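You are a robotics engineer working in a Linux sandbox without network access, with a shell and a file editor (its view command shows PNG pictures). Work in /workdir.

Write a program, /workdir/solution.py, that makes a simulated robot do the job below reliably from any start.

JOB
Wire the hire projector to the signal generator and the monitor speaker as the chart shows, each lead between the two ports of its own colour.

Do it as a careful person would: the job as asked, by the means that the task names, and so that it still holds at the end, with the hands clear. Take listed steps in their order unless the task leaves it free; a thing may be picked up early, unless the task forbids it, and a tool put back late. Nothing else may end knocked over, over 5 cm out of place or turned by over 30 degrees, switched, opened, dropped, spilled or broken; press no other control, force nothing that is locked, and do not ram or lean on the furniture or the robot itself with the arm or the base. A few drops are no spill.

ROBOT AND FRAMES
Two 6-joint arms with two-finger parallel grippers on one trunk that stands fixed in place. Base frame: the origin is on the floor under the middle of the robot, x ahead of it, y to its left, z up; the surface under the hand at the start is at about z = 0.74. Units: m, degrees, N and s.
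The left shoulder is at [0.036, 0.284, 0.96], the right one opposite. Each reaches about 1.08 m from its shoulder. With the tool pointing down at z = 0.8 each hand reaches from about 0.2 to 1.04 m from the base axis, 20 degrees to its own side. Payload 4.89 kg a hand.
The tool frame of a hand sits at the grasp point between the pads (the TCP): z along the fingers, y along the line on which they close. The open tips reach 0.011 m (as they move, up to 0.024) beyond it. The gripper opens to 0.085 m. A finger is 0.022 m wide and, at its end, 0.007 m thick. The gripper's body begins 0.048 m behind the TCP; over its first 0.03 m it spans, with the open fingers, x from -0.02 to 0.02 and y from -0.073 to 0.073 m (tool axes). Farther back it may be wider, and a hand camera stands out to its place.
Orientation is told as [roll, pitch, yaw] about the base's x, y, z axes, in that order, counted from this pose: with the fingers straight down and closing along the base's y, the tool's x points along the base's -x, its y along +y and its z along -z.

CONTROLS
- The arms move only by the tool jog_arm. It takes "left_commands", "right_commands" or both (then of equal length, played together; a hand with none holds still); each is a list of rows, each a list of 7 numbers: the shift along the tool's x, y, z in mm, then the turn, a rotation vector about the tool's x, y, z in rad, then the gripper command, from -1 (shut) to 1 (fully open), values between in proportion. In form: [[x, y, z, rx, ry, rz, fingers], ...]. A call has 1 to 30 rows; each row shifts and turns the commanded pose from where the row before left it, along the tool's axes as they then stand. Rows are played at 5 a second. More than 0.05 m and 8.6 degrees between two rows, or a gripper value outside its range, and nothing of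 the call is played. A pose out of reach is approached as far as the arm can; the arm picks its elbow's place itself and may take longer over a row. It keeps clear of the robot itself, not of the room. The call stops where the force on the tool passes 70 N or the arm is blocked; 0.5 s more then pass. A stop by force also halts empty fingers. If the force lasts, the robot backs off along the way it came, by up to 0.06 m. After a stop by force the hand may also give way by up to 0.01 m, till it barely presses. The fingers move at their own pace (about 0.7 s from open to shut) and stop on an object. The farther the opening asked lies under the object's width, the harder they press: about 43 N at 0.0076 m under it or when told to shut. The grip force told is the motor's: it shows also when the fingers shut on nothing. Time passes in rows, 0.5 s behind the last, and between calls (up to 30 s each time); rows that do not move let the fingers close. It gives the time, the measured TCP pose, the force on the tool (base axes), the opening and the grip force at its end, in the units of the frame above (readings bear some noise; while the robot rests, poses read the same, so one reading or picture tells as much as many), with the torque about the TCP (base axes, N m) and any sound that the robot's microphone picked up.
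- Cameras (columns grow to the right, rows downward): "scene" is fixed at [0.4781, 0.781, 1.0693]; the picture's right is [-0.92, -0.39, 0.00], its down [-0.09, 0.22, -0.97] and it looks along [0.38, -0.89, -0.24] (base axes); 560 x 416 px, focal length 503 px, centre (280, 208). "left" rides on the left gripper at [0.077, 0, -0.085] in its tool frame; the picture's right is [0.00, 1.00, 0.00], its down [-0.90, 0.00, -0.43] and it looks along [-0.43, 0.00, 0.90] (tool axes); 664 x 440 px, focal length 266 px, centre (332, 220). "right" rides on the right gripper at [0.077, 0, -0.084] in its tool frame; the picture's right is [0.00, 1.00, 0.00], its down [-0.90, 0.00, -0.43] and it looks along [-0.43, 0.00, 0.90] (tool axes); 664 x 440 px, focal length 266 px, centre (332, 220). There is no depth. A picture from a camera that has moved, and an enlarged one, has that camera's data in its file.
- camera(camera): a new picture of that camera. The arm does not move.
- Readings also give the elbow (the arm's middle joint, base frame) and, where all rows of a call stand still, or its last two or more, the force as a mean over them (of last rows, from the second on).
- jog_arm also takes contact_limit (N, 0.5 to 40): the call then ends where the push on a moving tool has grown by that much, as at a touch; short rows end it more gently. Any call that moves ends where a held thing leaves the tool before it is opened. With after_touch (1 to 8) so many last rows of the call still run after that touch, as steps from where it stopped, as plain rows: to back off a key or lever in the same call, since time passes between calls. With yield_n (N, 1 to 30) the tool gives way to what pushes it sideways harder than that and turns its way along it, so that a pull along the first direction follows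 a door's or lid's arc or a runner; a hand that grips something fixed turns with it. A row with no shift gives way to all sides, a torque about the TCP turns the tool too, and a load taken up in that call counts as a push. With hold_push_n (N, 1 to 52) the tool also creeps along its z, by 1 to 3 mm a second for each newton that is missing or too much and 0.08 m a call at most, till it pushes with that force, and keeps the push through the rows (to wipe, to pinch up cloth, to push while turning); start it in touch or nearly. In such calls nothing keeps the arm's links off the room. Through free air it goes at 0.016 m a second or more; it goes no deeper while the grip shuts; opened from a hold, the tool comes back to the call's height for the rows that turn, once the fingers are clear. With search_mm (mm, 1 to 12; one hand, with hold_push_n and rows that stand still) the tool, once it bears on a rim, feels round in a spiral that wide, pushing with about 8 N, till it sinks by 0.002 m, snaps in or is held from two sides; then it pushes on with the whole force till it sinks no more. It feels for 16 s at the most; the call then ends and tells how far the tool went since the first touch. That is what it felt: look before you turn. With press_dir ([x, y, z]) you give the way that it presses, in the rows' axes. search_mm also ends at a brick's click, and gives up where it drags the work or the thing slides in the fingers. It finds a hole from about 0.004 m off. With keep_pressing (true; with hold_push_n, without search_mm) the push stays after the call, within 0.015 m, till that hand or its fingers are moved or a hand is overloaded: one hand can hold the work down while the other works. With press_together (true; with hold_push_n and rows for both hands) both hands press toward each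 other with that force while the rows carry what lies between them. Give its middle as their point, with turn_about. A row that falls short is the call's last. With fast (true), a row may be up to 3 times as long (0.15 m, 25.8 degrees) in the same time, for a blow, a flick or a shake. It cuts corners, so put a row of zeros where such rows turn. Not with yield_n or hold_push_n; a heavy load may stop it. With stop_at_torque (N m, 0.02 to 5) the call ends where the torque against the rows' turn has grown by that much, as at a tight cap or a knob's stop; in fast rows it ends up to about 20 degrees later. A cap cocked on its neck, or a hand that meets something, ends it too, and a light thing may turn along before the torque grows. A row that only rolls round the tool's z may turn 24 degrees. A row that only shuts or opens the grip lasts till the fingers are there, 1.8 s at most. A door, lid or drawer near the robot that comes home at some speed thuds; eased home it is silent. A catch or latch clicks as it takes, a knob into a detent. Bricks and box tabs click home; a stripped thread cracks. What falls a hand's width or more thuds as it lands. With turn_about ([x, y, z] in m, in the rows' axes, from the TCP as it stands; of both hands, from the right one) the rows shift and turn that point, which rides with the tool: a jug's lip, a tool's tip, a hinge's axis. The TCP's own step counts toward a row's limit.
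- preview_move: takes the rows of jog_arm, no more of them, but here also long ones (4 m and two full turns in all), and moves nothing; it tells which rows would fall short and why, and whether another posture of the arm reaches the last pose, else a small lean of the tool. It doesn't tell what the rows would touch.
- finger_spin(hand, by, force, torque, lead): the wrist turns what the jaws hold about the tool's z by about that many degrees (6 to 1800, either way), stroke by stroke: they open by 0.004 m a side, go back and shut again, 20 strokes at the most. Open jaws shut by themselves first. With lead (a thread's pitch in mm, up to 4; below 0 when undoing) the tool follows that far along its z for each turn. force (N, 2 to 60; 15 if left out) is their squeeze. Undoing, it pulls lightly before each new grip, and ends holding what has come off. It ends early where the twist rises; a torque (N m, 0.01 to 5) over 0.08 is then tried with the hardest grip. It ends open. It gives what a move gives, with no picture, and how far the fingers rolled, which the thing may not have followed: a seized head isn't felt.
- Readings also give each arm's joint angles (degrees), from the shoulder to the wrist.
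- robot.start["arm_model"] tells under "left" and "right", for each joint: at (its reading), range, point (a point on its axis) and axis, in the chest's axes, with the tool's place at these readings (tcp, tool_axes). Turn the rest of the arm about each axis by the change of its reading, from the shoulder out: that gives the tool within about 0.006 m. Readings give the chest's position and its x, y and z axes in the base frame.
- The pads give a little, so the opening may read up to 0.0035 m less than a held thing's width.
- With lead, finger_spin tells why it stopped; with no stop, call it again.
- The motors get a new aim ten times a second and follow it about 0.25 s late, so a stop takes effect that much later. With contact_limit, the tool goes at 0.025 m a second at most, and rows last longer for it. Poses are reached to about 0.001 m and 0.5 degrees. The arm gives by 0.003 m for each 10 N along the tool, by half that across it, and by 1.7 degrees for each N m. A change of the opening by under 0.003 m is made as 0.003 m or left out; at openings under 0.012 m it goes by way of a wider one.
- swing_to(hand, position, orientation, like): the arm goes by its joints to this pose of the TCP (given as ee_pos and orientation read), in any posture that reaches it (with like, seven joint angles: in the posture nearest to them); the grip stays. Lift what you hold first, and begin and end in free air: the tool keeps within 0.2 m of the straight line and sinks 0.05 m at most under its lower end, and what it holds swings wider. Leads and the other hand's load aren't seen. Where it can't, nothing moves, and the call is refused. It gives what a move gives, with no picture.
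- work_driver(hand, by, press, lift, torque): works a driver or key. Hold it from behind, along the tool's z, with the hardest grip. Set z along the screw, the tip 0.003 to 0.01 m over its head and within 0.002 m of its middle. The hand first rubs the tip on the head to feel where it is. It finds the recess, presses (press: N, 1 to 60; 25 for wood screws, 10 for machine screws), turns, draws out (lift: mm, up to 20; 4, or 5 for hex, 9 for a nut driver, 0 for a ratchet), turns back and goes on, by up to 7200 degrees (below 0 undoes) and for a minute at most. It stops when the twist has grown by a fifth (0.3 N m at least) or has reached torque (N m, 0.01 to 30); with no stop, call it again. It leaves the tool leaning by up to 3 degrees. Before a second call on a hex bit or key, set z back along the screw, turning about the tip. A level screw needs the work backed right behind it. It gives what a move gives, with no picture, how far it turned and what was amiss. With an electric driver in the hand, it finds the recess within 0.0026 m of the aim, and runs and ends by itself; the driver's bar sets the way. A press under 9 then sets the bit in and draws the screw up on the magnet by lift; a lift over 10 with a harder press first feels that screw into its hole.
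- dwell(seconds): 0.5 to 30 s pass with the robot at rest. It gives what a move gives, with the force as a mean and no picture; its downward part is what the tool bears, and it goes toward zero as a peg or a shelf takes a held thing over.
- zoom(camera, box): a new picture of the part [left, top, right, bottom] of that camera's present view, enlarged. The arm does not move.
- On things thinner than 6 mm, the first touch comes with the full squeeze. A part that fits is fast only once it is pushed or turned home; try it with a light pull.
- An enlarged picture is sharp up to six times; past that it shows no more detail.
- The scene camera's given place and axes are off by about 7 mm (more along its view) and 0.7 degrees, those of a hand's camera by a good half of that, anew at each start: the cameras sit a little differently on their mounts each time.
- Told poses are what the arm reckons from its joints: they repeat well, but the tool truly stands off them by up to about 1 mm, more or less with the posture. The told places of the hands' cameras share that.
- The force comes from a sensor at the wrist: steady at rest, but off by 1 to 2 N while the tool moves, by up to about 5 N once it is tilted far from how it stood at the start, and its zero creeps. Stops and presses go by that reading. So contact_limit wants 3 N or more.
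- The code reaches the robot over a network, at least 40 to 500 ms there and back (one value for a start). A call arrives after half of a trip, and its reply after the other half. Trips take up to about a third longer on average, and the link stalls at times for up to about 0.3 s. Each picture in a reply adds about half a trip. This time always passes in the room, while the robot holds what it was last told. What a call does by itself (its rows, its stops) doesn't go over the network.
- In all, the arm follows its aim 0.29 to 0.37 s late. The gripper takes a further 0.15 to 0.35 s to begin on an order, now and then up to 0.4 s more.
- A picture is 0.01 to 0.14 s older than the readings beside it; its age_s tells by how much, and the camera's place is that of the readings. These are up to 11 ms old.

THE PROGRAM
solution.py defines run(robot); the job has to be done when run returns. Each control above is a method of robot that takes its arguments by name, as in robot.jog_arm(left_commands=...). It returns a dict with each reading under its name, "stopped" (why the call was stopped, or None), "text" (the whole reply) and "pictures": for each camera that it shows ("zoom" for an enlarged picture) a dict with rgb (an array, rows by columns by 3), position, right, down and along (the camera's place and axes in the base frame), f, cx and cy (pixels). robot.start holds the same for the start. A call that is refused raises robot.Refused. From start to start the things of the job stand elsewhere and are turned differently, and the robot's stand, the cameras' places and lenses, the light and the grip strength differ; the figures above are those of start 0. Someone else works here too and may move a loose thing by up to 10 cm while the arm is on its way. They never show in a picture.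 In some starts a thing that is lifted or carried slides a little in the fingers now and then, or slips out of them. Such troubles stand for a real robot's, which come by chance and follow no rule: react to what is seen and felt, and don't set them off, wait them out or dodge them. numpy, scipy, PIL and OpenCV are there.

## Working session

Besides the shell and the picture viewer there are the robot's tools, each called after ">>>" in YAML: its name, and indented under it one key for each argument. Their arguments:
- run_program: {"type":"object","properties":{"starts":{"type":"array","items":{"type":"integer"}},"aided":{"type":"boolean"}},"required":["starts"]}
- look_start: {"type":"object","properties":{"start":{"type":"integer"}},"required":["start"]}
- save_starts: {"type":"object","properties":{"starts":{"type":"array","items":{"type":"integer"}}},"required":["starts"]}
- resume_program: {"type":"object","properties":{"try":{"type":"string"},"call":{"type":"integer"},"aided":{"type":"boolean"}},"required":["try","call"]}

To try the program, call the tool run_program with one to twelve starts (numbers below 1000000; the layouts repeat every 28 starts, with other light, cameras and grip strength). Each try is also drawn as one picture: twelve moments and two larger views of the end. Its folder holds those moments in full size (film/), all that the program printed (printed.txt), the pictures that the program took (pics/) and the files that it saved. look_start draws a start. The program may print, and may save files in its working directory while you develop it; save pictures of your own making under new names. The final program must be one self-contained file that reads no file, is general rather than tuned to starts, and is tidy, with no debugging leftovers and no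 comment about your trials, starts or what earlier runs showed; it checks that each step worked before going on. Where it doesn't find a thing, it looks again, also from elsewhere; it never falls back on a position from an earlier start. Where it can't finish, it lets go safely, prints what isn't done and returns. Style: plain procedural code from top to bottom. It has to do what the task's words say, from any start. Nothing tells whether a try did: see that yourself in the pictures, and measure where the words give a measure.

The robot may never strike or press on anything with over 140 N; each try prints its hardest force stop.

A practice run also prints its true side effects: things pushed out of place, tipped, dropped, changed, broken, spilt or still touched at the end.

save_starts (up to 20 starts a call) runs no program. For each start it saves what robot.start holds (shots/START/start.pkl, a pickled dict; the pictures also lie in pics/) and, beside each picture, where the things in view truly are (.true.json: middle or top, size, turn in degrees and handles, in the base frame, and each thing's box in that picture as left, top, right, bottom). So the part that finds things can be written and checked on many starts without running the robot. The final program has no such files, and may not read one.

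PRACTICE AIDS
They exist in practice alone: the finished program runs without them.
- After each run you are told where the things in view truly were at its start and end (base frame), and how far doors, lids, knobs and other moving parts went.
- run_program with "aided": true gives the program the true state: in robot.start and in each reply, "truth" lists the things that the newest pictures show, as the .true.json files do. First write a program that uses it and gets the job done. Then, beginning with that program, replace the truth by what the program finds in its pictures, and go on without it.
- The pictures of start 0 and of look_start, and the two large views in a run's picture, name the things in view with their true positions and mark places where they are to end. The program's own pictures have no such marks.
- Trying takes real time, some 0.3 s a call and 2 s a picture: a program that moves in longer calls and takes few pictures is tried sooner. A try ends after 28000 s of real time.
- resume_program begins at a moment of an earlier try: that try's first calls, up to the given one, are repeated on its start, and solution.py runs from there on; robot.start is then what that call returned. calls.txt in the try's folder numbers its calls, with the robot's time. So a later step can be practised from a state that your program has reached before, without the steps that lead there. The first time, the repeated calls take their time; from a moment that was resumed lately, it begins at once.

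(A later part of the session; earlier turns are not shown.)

View /workdir/v/e1.png

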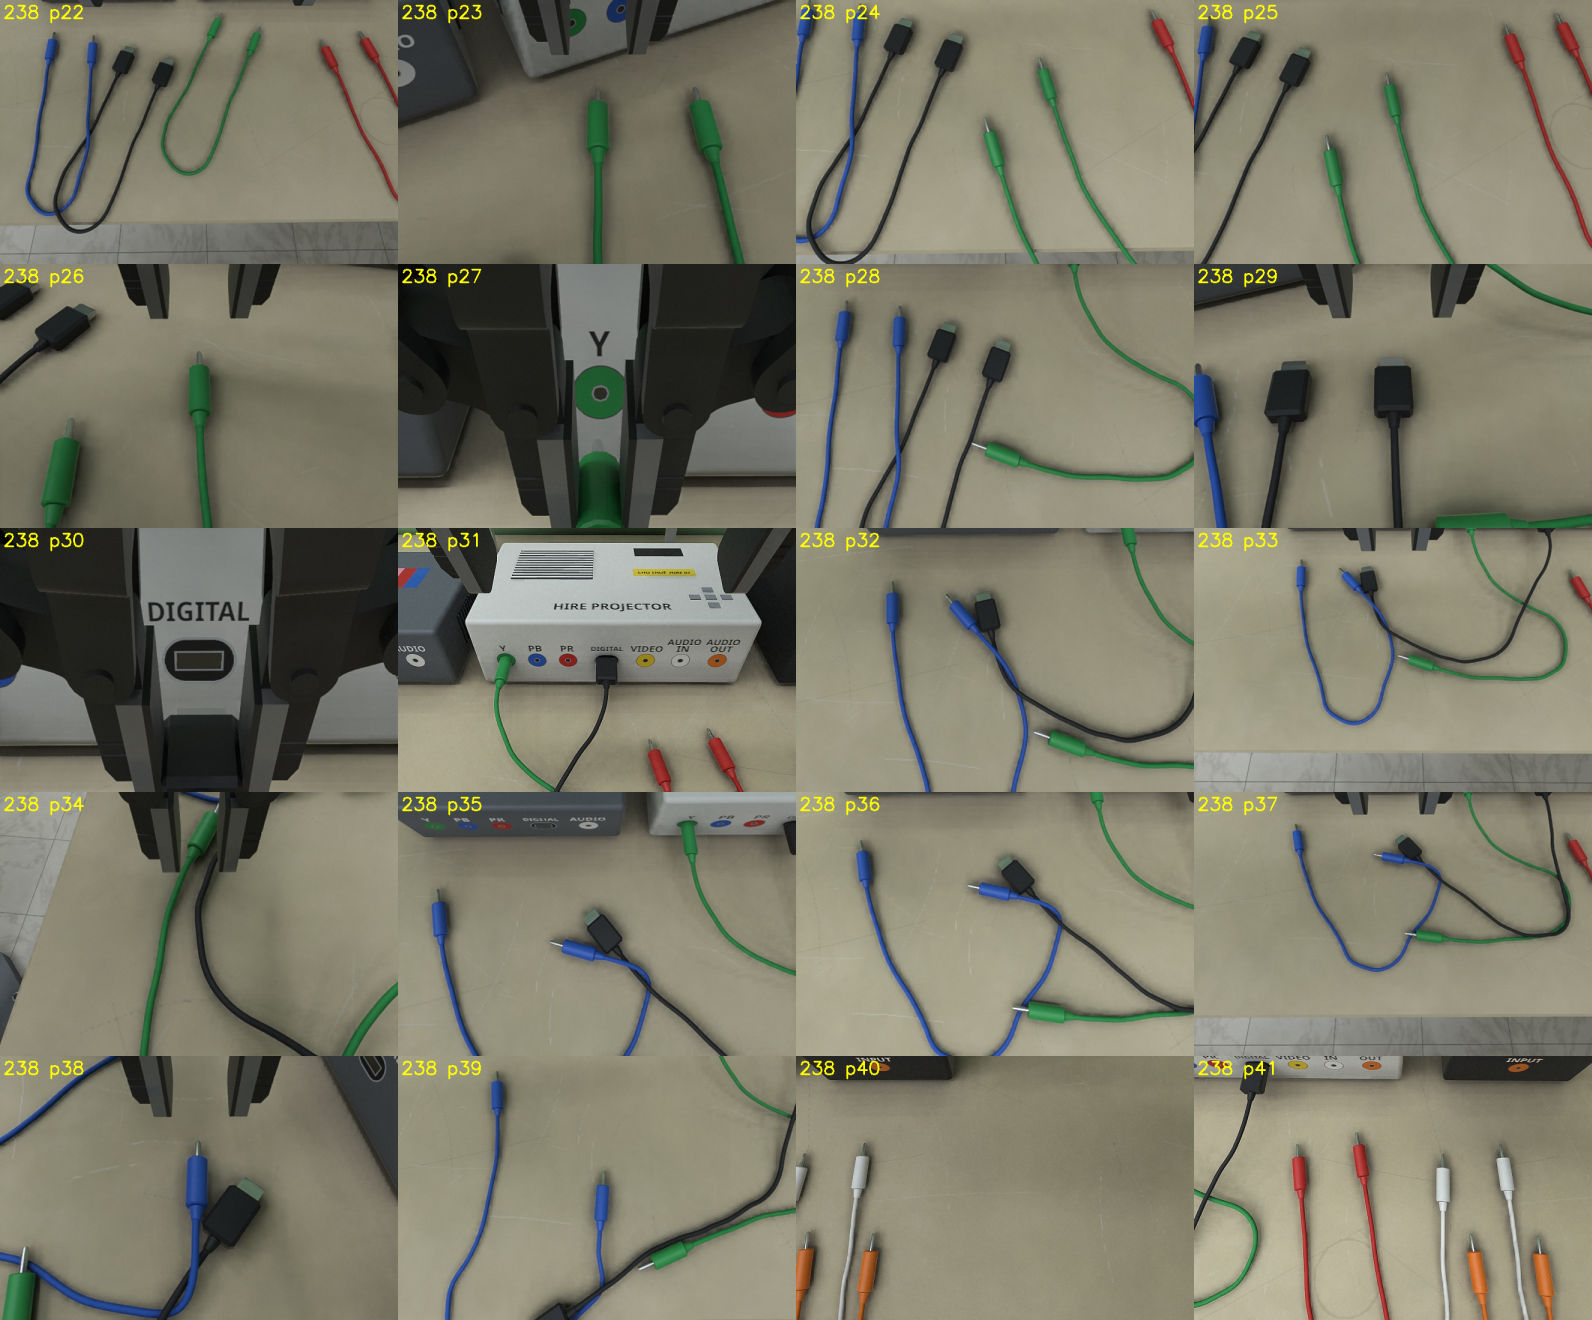

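View /workdir/v/e2.png

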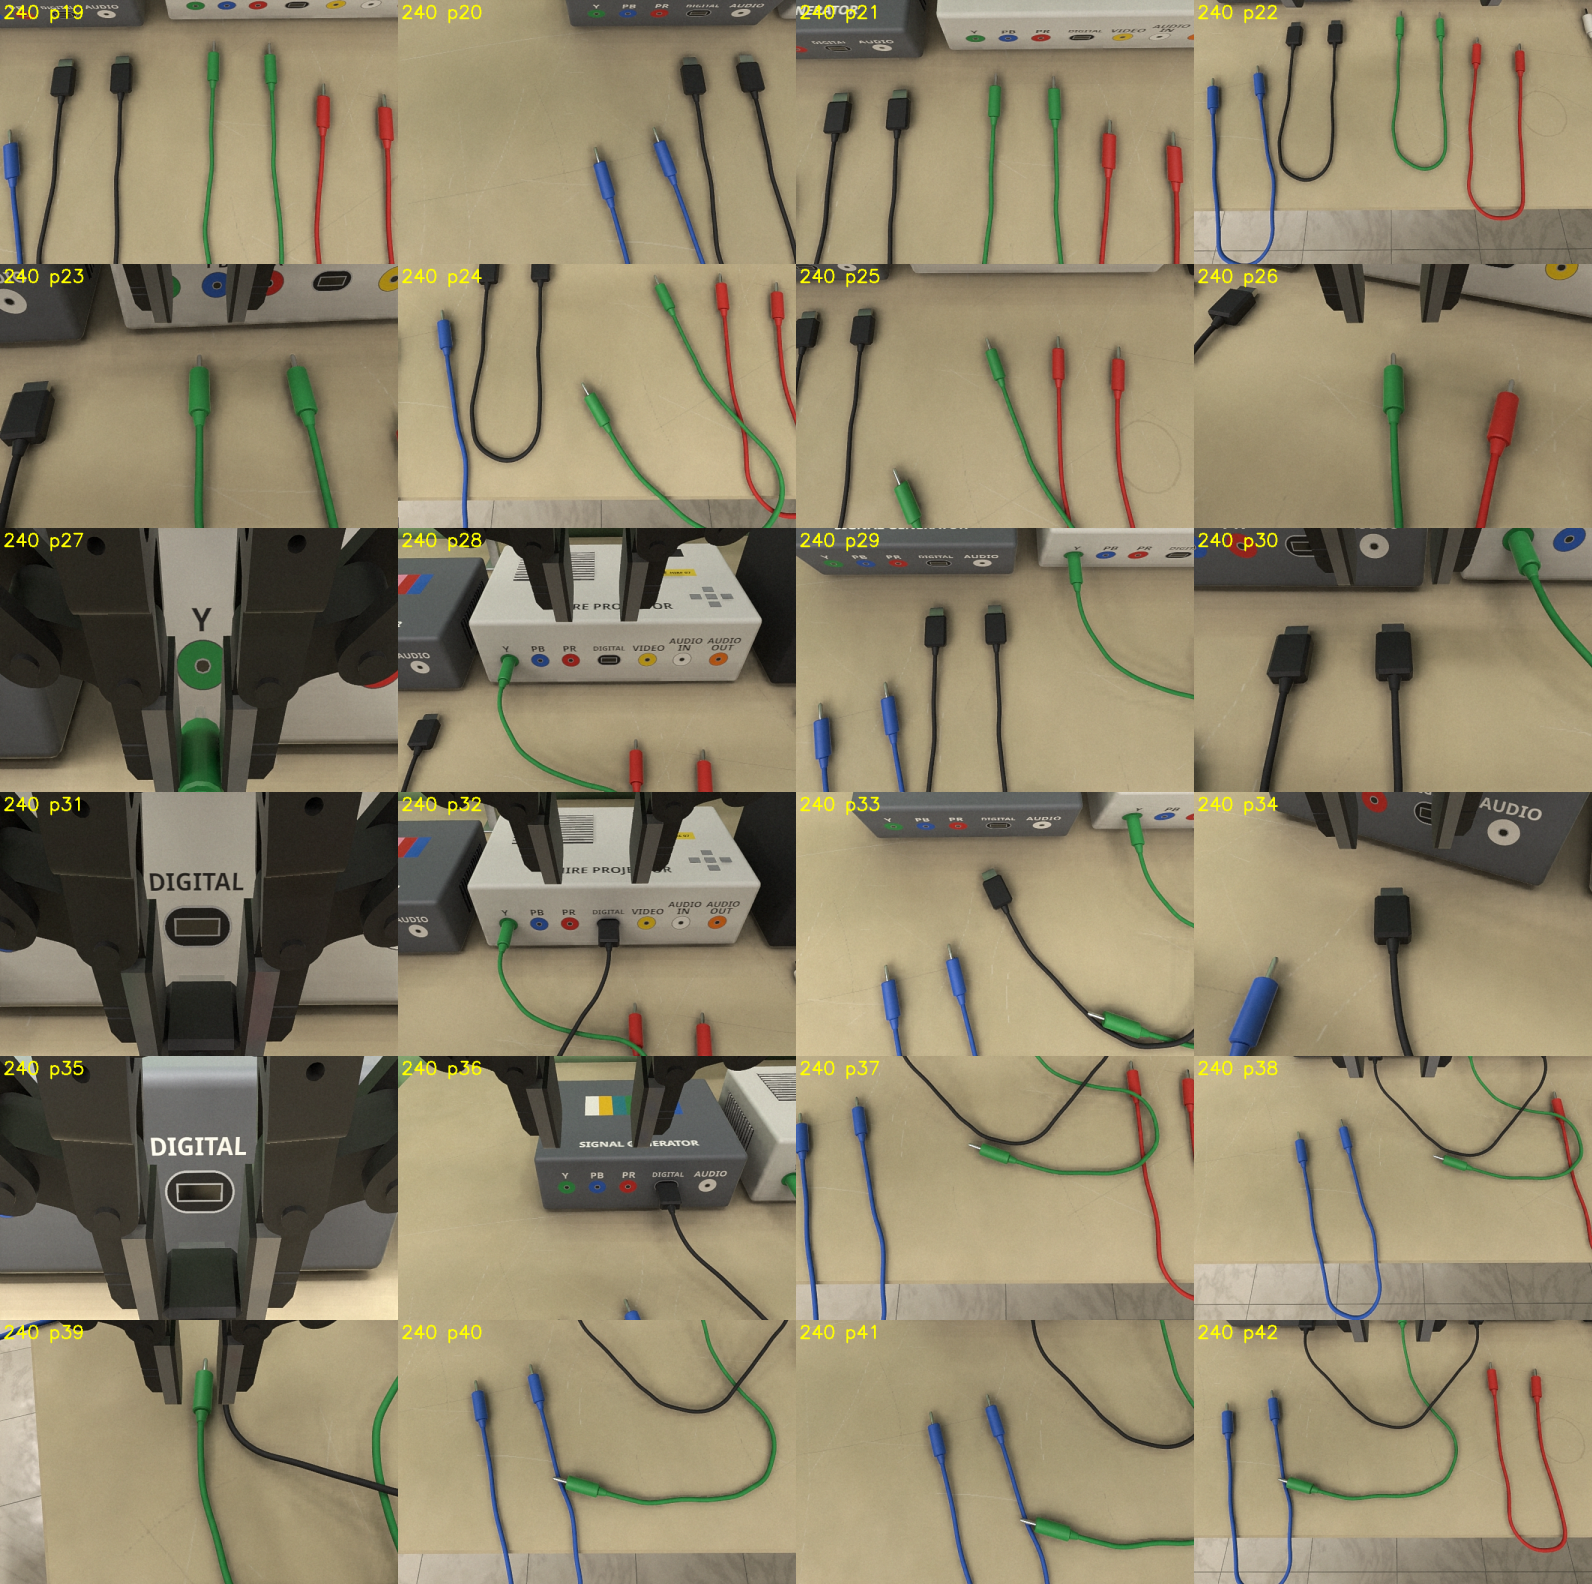

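```bash
cd /workdir && python show.py 4 0.6 041_start240:42-45,47-50,59-62 041_start238:42-45,53-57 && cp v/a.png v/e1.png; cat resume2.py body3.py; sed -n 1,200p src/dbg.py; grep -n "def prepare" -A25 src/*.py
```

```text
"""resume2.py bodyfile : a practice-only solution.py that goes on from the middle of an earlier try."""
import sys, pickle, subprocess
subprocess.run('sh build.sh', shell=True, check=True)
model = pickle.load(open('shots/0/start.pkl', 'rb'))['arm_model']
open('solution.py', 'a').write('''
def run(robot):
    robot = Watched(robot)
    reply = robot.jog_arm(left_commands=[[0, 0, 0, 0, 0, 0, 2 * 0.023 / OPEN - 1]], right_commands=[[0, 0, 0, 0, 0, 0, 2 * 0.023 / OPEN - 1]])
    state.update(reply=reply, arm_model=%r, sounds=set(), left={'opening': 0.023}, right={'opening': 0.023})
    for h in SIDE:
        go(robot, h, np.array([0.61, SIDE[h] * 0.3, 1.07]), tool_axes(0, 0))
    robot.start = dict(state['reply'], arm_model=state['arm_model'], pictures={h: robot.camera(camera=h)['pictures'][h] for h in SIDE})
    prepare(robot)
''' % model + ''.join('    ' + l for l in open(sys.argv[1])))
state['left']['error'] = np.array([-1.7269, 2.5608, 1.8522, 0.0729, -1.9365, 3.9384]) / 1000
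state['right']['error'] = np.array([-2.0232, -0.4556, -3.0423, 2.1695, -1.938, -0.0777]) / 1000
state.update(port_z=0.7818, panels={'generator': np.array([0.8792, 0.3913, 0.0048]), 'projector': np.array([0.8835, 0.1532, 0.0007]), 'speaker': np.array([0.8744, -0.1999, 0])})
state['seated'] = {(d, c) for c in LEADS for d in LEADS[c]}
state['pressed'] = {e for e in state['seated'] if e[0] != 'generator'}
follow_panel(robot, 'generator')
wire_up(robot)
for h in SIDE: park(robot, h)
print('\n'.join(l for l in LOG if 'inspect' not in l))
np.set_printoptions(precision=4, suppress=True, linewidth=200, legacy='1.25')
LOG = []
PICS = [0]


def debug(*words):
    text = ' '.join('%.4g' % w if isinstance(w, float) else str(w) for w in words)
    LOG.append('[%.0f p%d] %s' % (state['reply']['time_s'], PICS[0], text))
    open('log.txt', 'a').write(LOG[-1] + '\n')


def say(tag, hand):
    r = state['reply']
    extra = [l[:110] for l in r['text'].split('\n') if not l.startswith(('left', 'right', 'chest', 'time_s'))]
    debug(tag, r[hand + '_ee_pos'], r[hand + '_orientation'], 'F', r[hand + '_force'], 'gap', r[hand + '_finger_gap'], extra or '')


src/40_ports.py:209:def prepare(robot):
src/40_ports.py-210-    state.update(reply=robot.start, arm_model=robot.start['arm_model'], panels={}, port_z=TABLE_Z + PORT_HEIGHT,
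src/40_ports.py-211-                 seated=set(), pressed=set(), stiff={'black'}, sounds=set(), sought=set(), lost=set(), laid={},
src/40_ports.py-212-                 loose={colour: [] for colour in LEADS}, moves=dict.fromkeys(LEADS, 0), misses=dict.fromkeys(LEADS, 0))
src/40_ports.py-213-    for hand in SIDE:
src/40_ports.py-214-        raw, (position, axes) = robot.start['pictures'][hand], pose(hand)
src/40_ports.py-215-        lens = {'raw': raw, 'position': axes.T @ (raw['position'] - position),
src/40_ports.py-216-                'axes': np.array([raw['right'], raw['down'], raw['along']]) @ axes}
src/40_ports.py-217-        state[hand] = {'lens': lens, 'error': np.zeros(6), 'gain': colour_gain(corrected(raw, np.zeros(6))),
src/40_ports.py-218-                       'opening': OPEN, 'aim': 0.0}
src/40_ports.py-219-
src/40_ports.py-220-
```

View /workdir/v/e1.png

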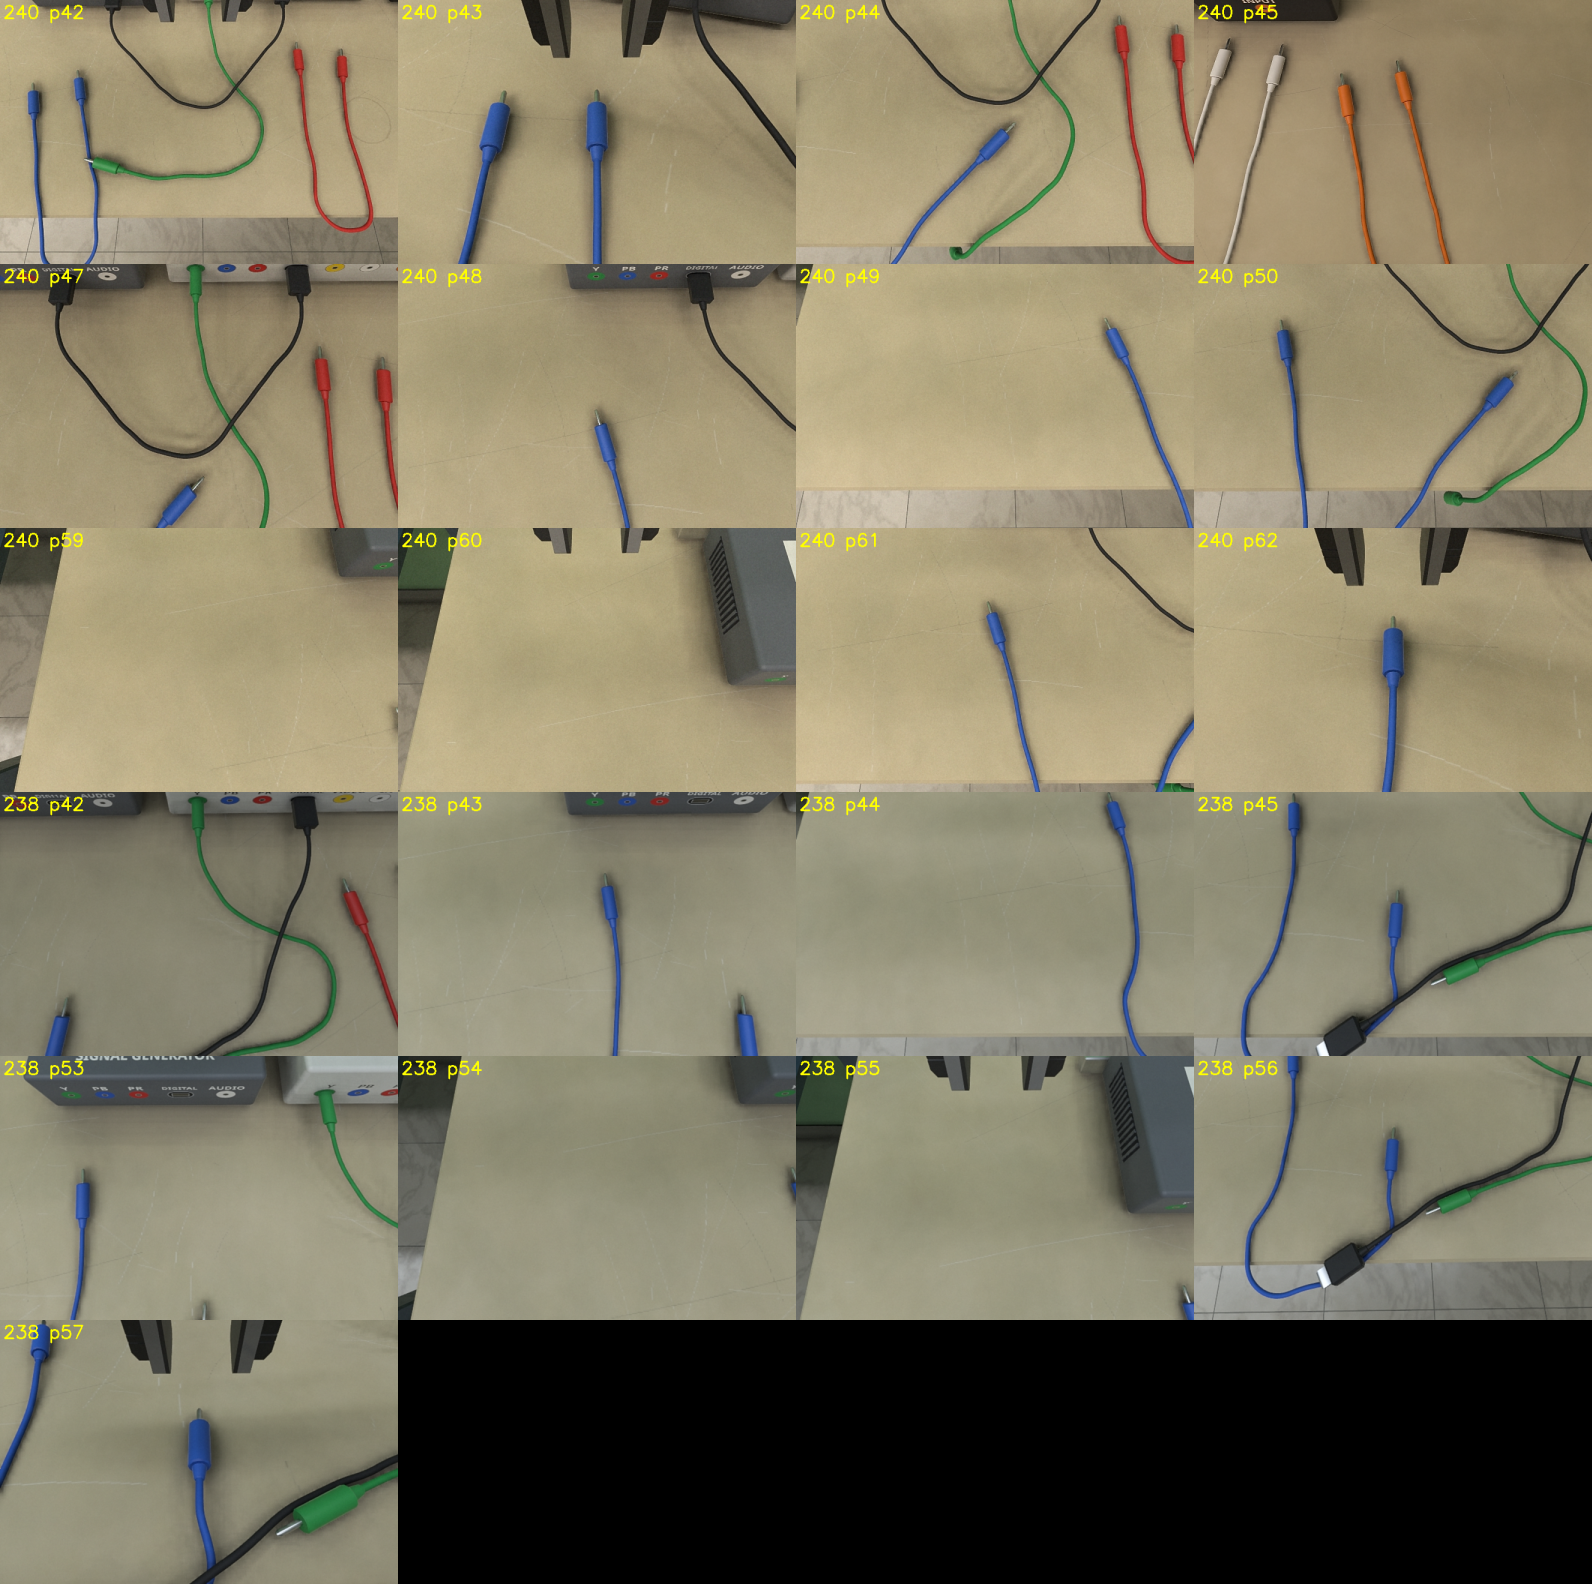

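```bash
cd /workdir && sed -n 1,64p src/40_ports.py; sed -n 113,210p src/40_ports.py; cat src/dbg_end.py; cat mk.py
```

```text
# ---------------------------------------------------------------- finding the ports

def panel_point(panel, distance, height):
    x, y, yaw = panel
    return np.array([x + distance * np.sin(yaw), y - distance * np.cos(yaw), height])


def port(device, colour):
    """A port's middle and the direction into it."""
    panel = state['panels'][device]
    return panel_point(panel, PANELS[device][colour], state['port_z']), heading(panel[2])


def coloured_discs(view):
    """Upright coloured discs of a port's size at a port's height, as (colour, middle)."""
    found = []
    for colour in HUES:
        saturation, share = colour_shares(view, colour)
        for least_saturation, least_share in product((0.25, 0.4, 0.55), (0.4, 0.6)):
            mask = np.uint8((saturation > least_saturation) & (share > least_share))
            for outline in cv2.findContours(mask, cv2.RETR_EXTERNAL, cv2.CHAIN_APPROX_NONE)[0]:
                pixels = outline[:, 0] + 0.5
                if len(pixels) < 12:
                    continue
                middle = on_plane(view, pixels.mean(0), UP * (TABLE_Z + PORT_HEIGHT), UP)
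                if not 0.1 < middle[0] - view['position'][0] < 0.6:
                    continue
                rim = on_plane(view, pixels, middle, heading(0))
                radii = np.linalg.norm(rim - rim.mean(0), axis=1)
                known = any(c == colour and np.linalg.norm(m - middle) < 0.01 for c, m in found)
                if 0.0068 < radii.mean() < 0.0115 and radii.std() < 0.0014 and not known:
                    found.append((colour, middle))
    return found


def rough_panels(view):
    """Sort the discs into panels: for each device seen, the middles of its ports by colour."""
    discs = coloured_discs(view)
    panels = {}
    for device in ('projector', 'generator', 'speaker'):
        ports, best = PANELS[device], {}
        for colour, middle in discs:
            if colour not in ports:
                continue
            row = {}
            for other, place in discs:
                gap = ports.get(other, 9) - ports[colour]
                if (abs(place[1] - middle[1] + gap) < 0.005 + 0.08 * abs(gap)
                        and abs(place[0] - middle[0]) < 0.006 + 0.2 * abs(gap)):
                    row[other] = place
            if device == 'speaker':
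                end = panels.get('projector', {}).get('yellow')
                fits = end is not None and middle[1] < end[1] - 0.14 and abs(middle[0] - end[0]) < 0.11
            else:
                fits = len(row) >= 3 and ('yellow' in row) == (device == 'projector')
                fits = fits and (device == 'projector' or 'projector' in panels)
            if fits and len(row) > len(best):
                best = row
        if best:
            panels[device] = best
            discs = [(c, m) for c, m in discs if m is not best.get(c)]
    return panels


        views = {key: corrected(raw, x[:6]) for key, raw in pictures.items()}
        panels = dict(zip(devices, x[7:].reshape(-1, 3)))
        parts = [x[:6] / [0.05, 0.05, 0.08, 0.08, 0.08, 0.08], x[9::3] / 0.5, (x[6:] - start[6:])]
        for raw, device, colour, pixel, weight in sightings:
            view, point = views[id(raw)], panel_point(panels[device], PANELS[device][colour], x[6])
            scale = 1000 * (point - view['position']) @ view['axes'][2] / view['f']
            parts.append((project(view, point) - pixel) * scale * weight)
        return np.concatenate(parts)

    fit = least_squares(misfits, start, x_scale=0.01, loss='soft_l1', f_scale=0.2)
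    state[hand]['error'], state['port_z'] = fit.x[:6], fit.x[6]
    state['panels'].update(zip(devices, fit.x[7:].reshape(-1, 3)))
    return np.median(np.abs(fit.fun[-2 * len(sightings):])) / 1000


def locate_panels(robot, hand):
    """Look along the row of devices until this hand's two are seen; give the rough sightings."""
    wanted = NEAR_DEVICES[hand]
    for x, y, z in ((0.7, 0.13, 0.18), (0.68, 0.25, 0.2), (0.68, 0.02, 0.2), (0.62, 0.13, 0.24), (0.74, 0.18, 0.15)):
        move(robot, hand, np.array([x, SIDE[hand] * y, TABLE_Z + z]), tool_axes(0, 0.56))
        view = look(robot, hand)
        panels = rough_panels(view)
        if all(device in panels for device in wanted):
            break
    else:
        raise Trouble('the %s hand does not see the ports of the %s and the %s' % (hand, *wanted))
    sightings = []
    for device in wanted:
        ports = panels[device]
        first = np.mean([middle[:2] + [0, PANELS[device][c]] for c, middle in ports.items()], axis=0)
        state['panels'][device] = np.r_[first, 0.0]
        sightings += [(view['raw'], device, c, project(view, middle), 0.2) for c, middle in ports.items()]
    return sightings


def survey(robot, hand):
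    """Measure the ports from several sides, which also calibrates the hand's camera."""
    near = ('projector', 'blue') if hand == 'left' else ('projector', 'black')
    far = ('generator', 'red') if hand == 'left' else ('speaker', 'orange')
    looks = [(near, 0, 35, 0.2, 0.012), (near, 35, 20, 0.2, 0.012), (near, 0, 0, 0.22, 0.007),
             (near, -35, 20, 0.2, 0.007), (far, -25, 25, 0.22, 0.012), (far, 25, 25, 0.22, 0.007),
             (far, 0, 20, 0.19, 0.007)]
    for farther in (0, 0.02, 0.04):
        state[hand]['error'] = np.zeros(6)
        sightings = locate_panels(robot, hand)
        adjust(hand, sightings)
        for target, yaw, tilt, distance, reach in looks:
            axes = tool_axes(*np.radians([yaw, tilt]))
            middle = port(*target)[0]
            move(robot, hand, facing(hand, middle, axes, distance + farther), axes)
            sightings += sight_ports(hand, look(robot, hand, middle, 2), reach)
            misfit = adjust(hand, sightings)
        debug('survey', hand, len(sightings), misfit * 1000, state[hand]['error'] * 1000, state['port_z'], state['panels'])
        devices = [device for _, device, *_ in sightings]
        if misfit < 0.0005 and len(devices) >= 25 and min(map(devices.count, NEAR_DEVICES[hand])) >= 3:
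            return
    raise Trouble('the pictures of the %s hand do not agree on the ports' % hand)


def follow_panel(robot, device):
    """Find a device again by the coloured rings of its ports, in case it has been pushed; give the picture."""
    rings = {colour: distance for colour, distance in PANELS[device].items() if colour in HUES}
    panel, centre = state['panels'][device], np.mean(list(rings.values()))
    middle = panel_point(panel, centre, state['port_z'])
    hand, axes = nearer_hand(middle), tool_axes(0, np.radians(20))
    come_over(robot, hand, facing(hand, middle, axes, 0.33), axes)
    view = look(robot, hand, middle, 2)
    masks = {}
    for colour in rings:
        saturation, share = colour_shares(view, colour)
        masks[colour] = blur(ramp(saturation, 0.33, 0.5) * ramp(share, 0.3, 0.55), 1.5)
    angles = np.radians(np.r_[np.arange(0, 360, 45), np.arange(0, 181, 45)])
    radii, weights = np.repeat([0.0065, 0.0115], [8, 5]), np.repeat([1 / 8, -1 / 5], [8, 5])

    def match(shifts, turn):
        right = np.cross(heading(panel[2] + turn), UP)
        outline = radii[:, None] * (np.outer(np.cos(angles), right) + np.outer(np.sin(angles), UP))
        return np.mean([sample(view, masks[colour], middle + shifts[:, None] + (distance - centre) * right + outline)
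                        @ weights for colour, distance in rings.items()], axis=0) - 0.3 * abs(turn)

    for reach in (0.015, 0.11):
        shift, turn = np.zeros(3), 0.0
        for steps, turn_step in ((np.arange(-reach, reach, 0.003), 0.06), (0.0007 * np.arange(-8, 9), 0.012)):
            shifts = shift + np.array(list(product(steps, steps, [0])))
            turns = turn + turn_step * np.arange(-6, 7)
            scores = np.array([match(shifts, trial) for trial in turns])
            i, j = np.unravel_index(scores.argmax(), scores.shape)
            shift, turn = shifts[j], turns[i]
        debug('follow', device, float(scores.max()), shift * 1000, float(np.degrees(turn)))
        if scores.max() > 0.78:
            yaw = panel[2] + turn
            state['panels'][device] = np.r_[panel_point([*(middle + shift)[:2], yaw], -centre, 0)[:2], yaw]
            break
    return view


def prepare(robot):
    state.update(reply=robot.start, arm_model=robot.start['arm_model'], panels={}, port_z=TABLE_Z + PORT_HEIGHT,


class Watched:
    def __init__(self, robot):
        self.robot, self.start, self.Refused = robot, robot.start, robot.Refused
    def __getattr__(self, name):
        def call(**kw):
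            reply = getattr(self.robot, name)(**kw)
            if name in ('zoom', 'camera'):
                PICS[0] += 1
            if reply.get('stopped') and 'as was asked' not in reply['stopped'] and 'it sank' not in reply['stopped']:
                debug('STOP', reply['stopped'][:140])
            if 'heard' in reply.get('text', '') and (name != 'jog_arm' or 'snap' not in reply['text']):
                debug('HEARD', name, re.findall('heard.*', reply['text']))
            if 'short by' in reply.get('text', ''):
                debug('REACH', re.findall('.*short by.*', reply['text']))
            if reply.get('time_s', 0) > 2400:
                raise SystemExit('too long')
            return reply
        return call


_run = run
def run(robot):
    _run(Watched(robot))
import glob, re, sys
final = sys.argv[1:] == ['final']
files = sorted(glob.glob('src/[1-9]0_*.py'))
if not final: files = files[:1] + ['src/dbg.py'] + files[1:] + ['src/dbg_end.py']
text = '\n\n\n'.join(open(f).read().strip('\n') for f in files) + '\n'
if final: text = ''.join(l for l in text.splitlines(True) if not re.match(r'\s*(debug\(|trace = |trace\.append)', l))
open('solution.py', 'w').write(text)
```

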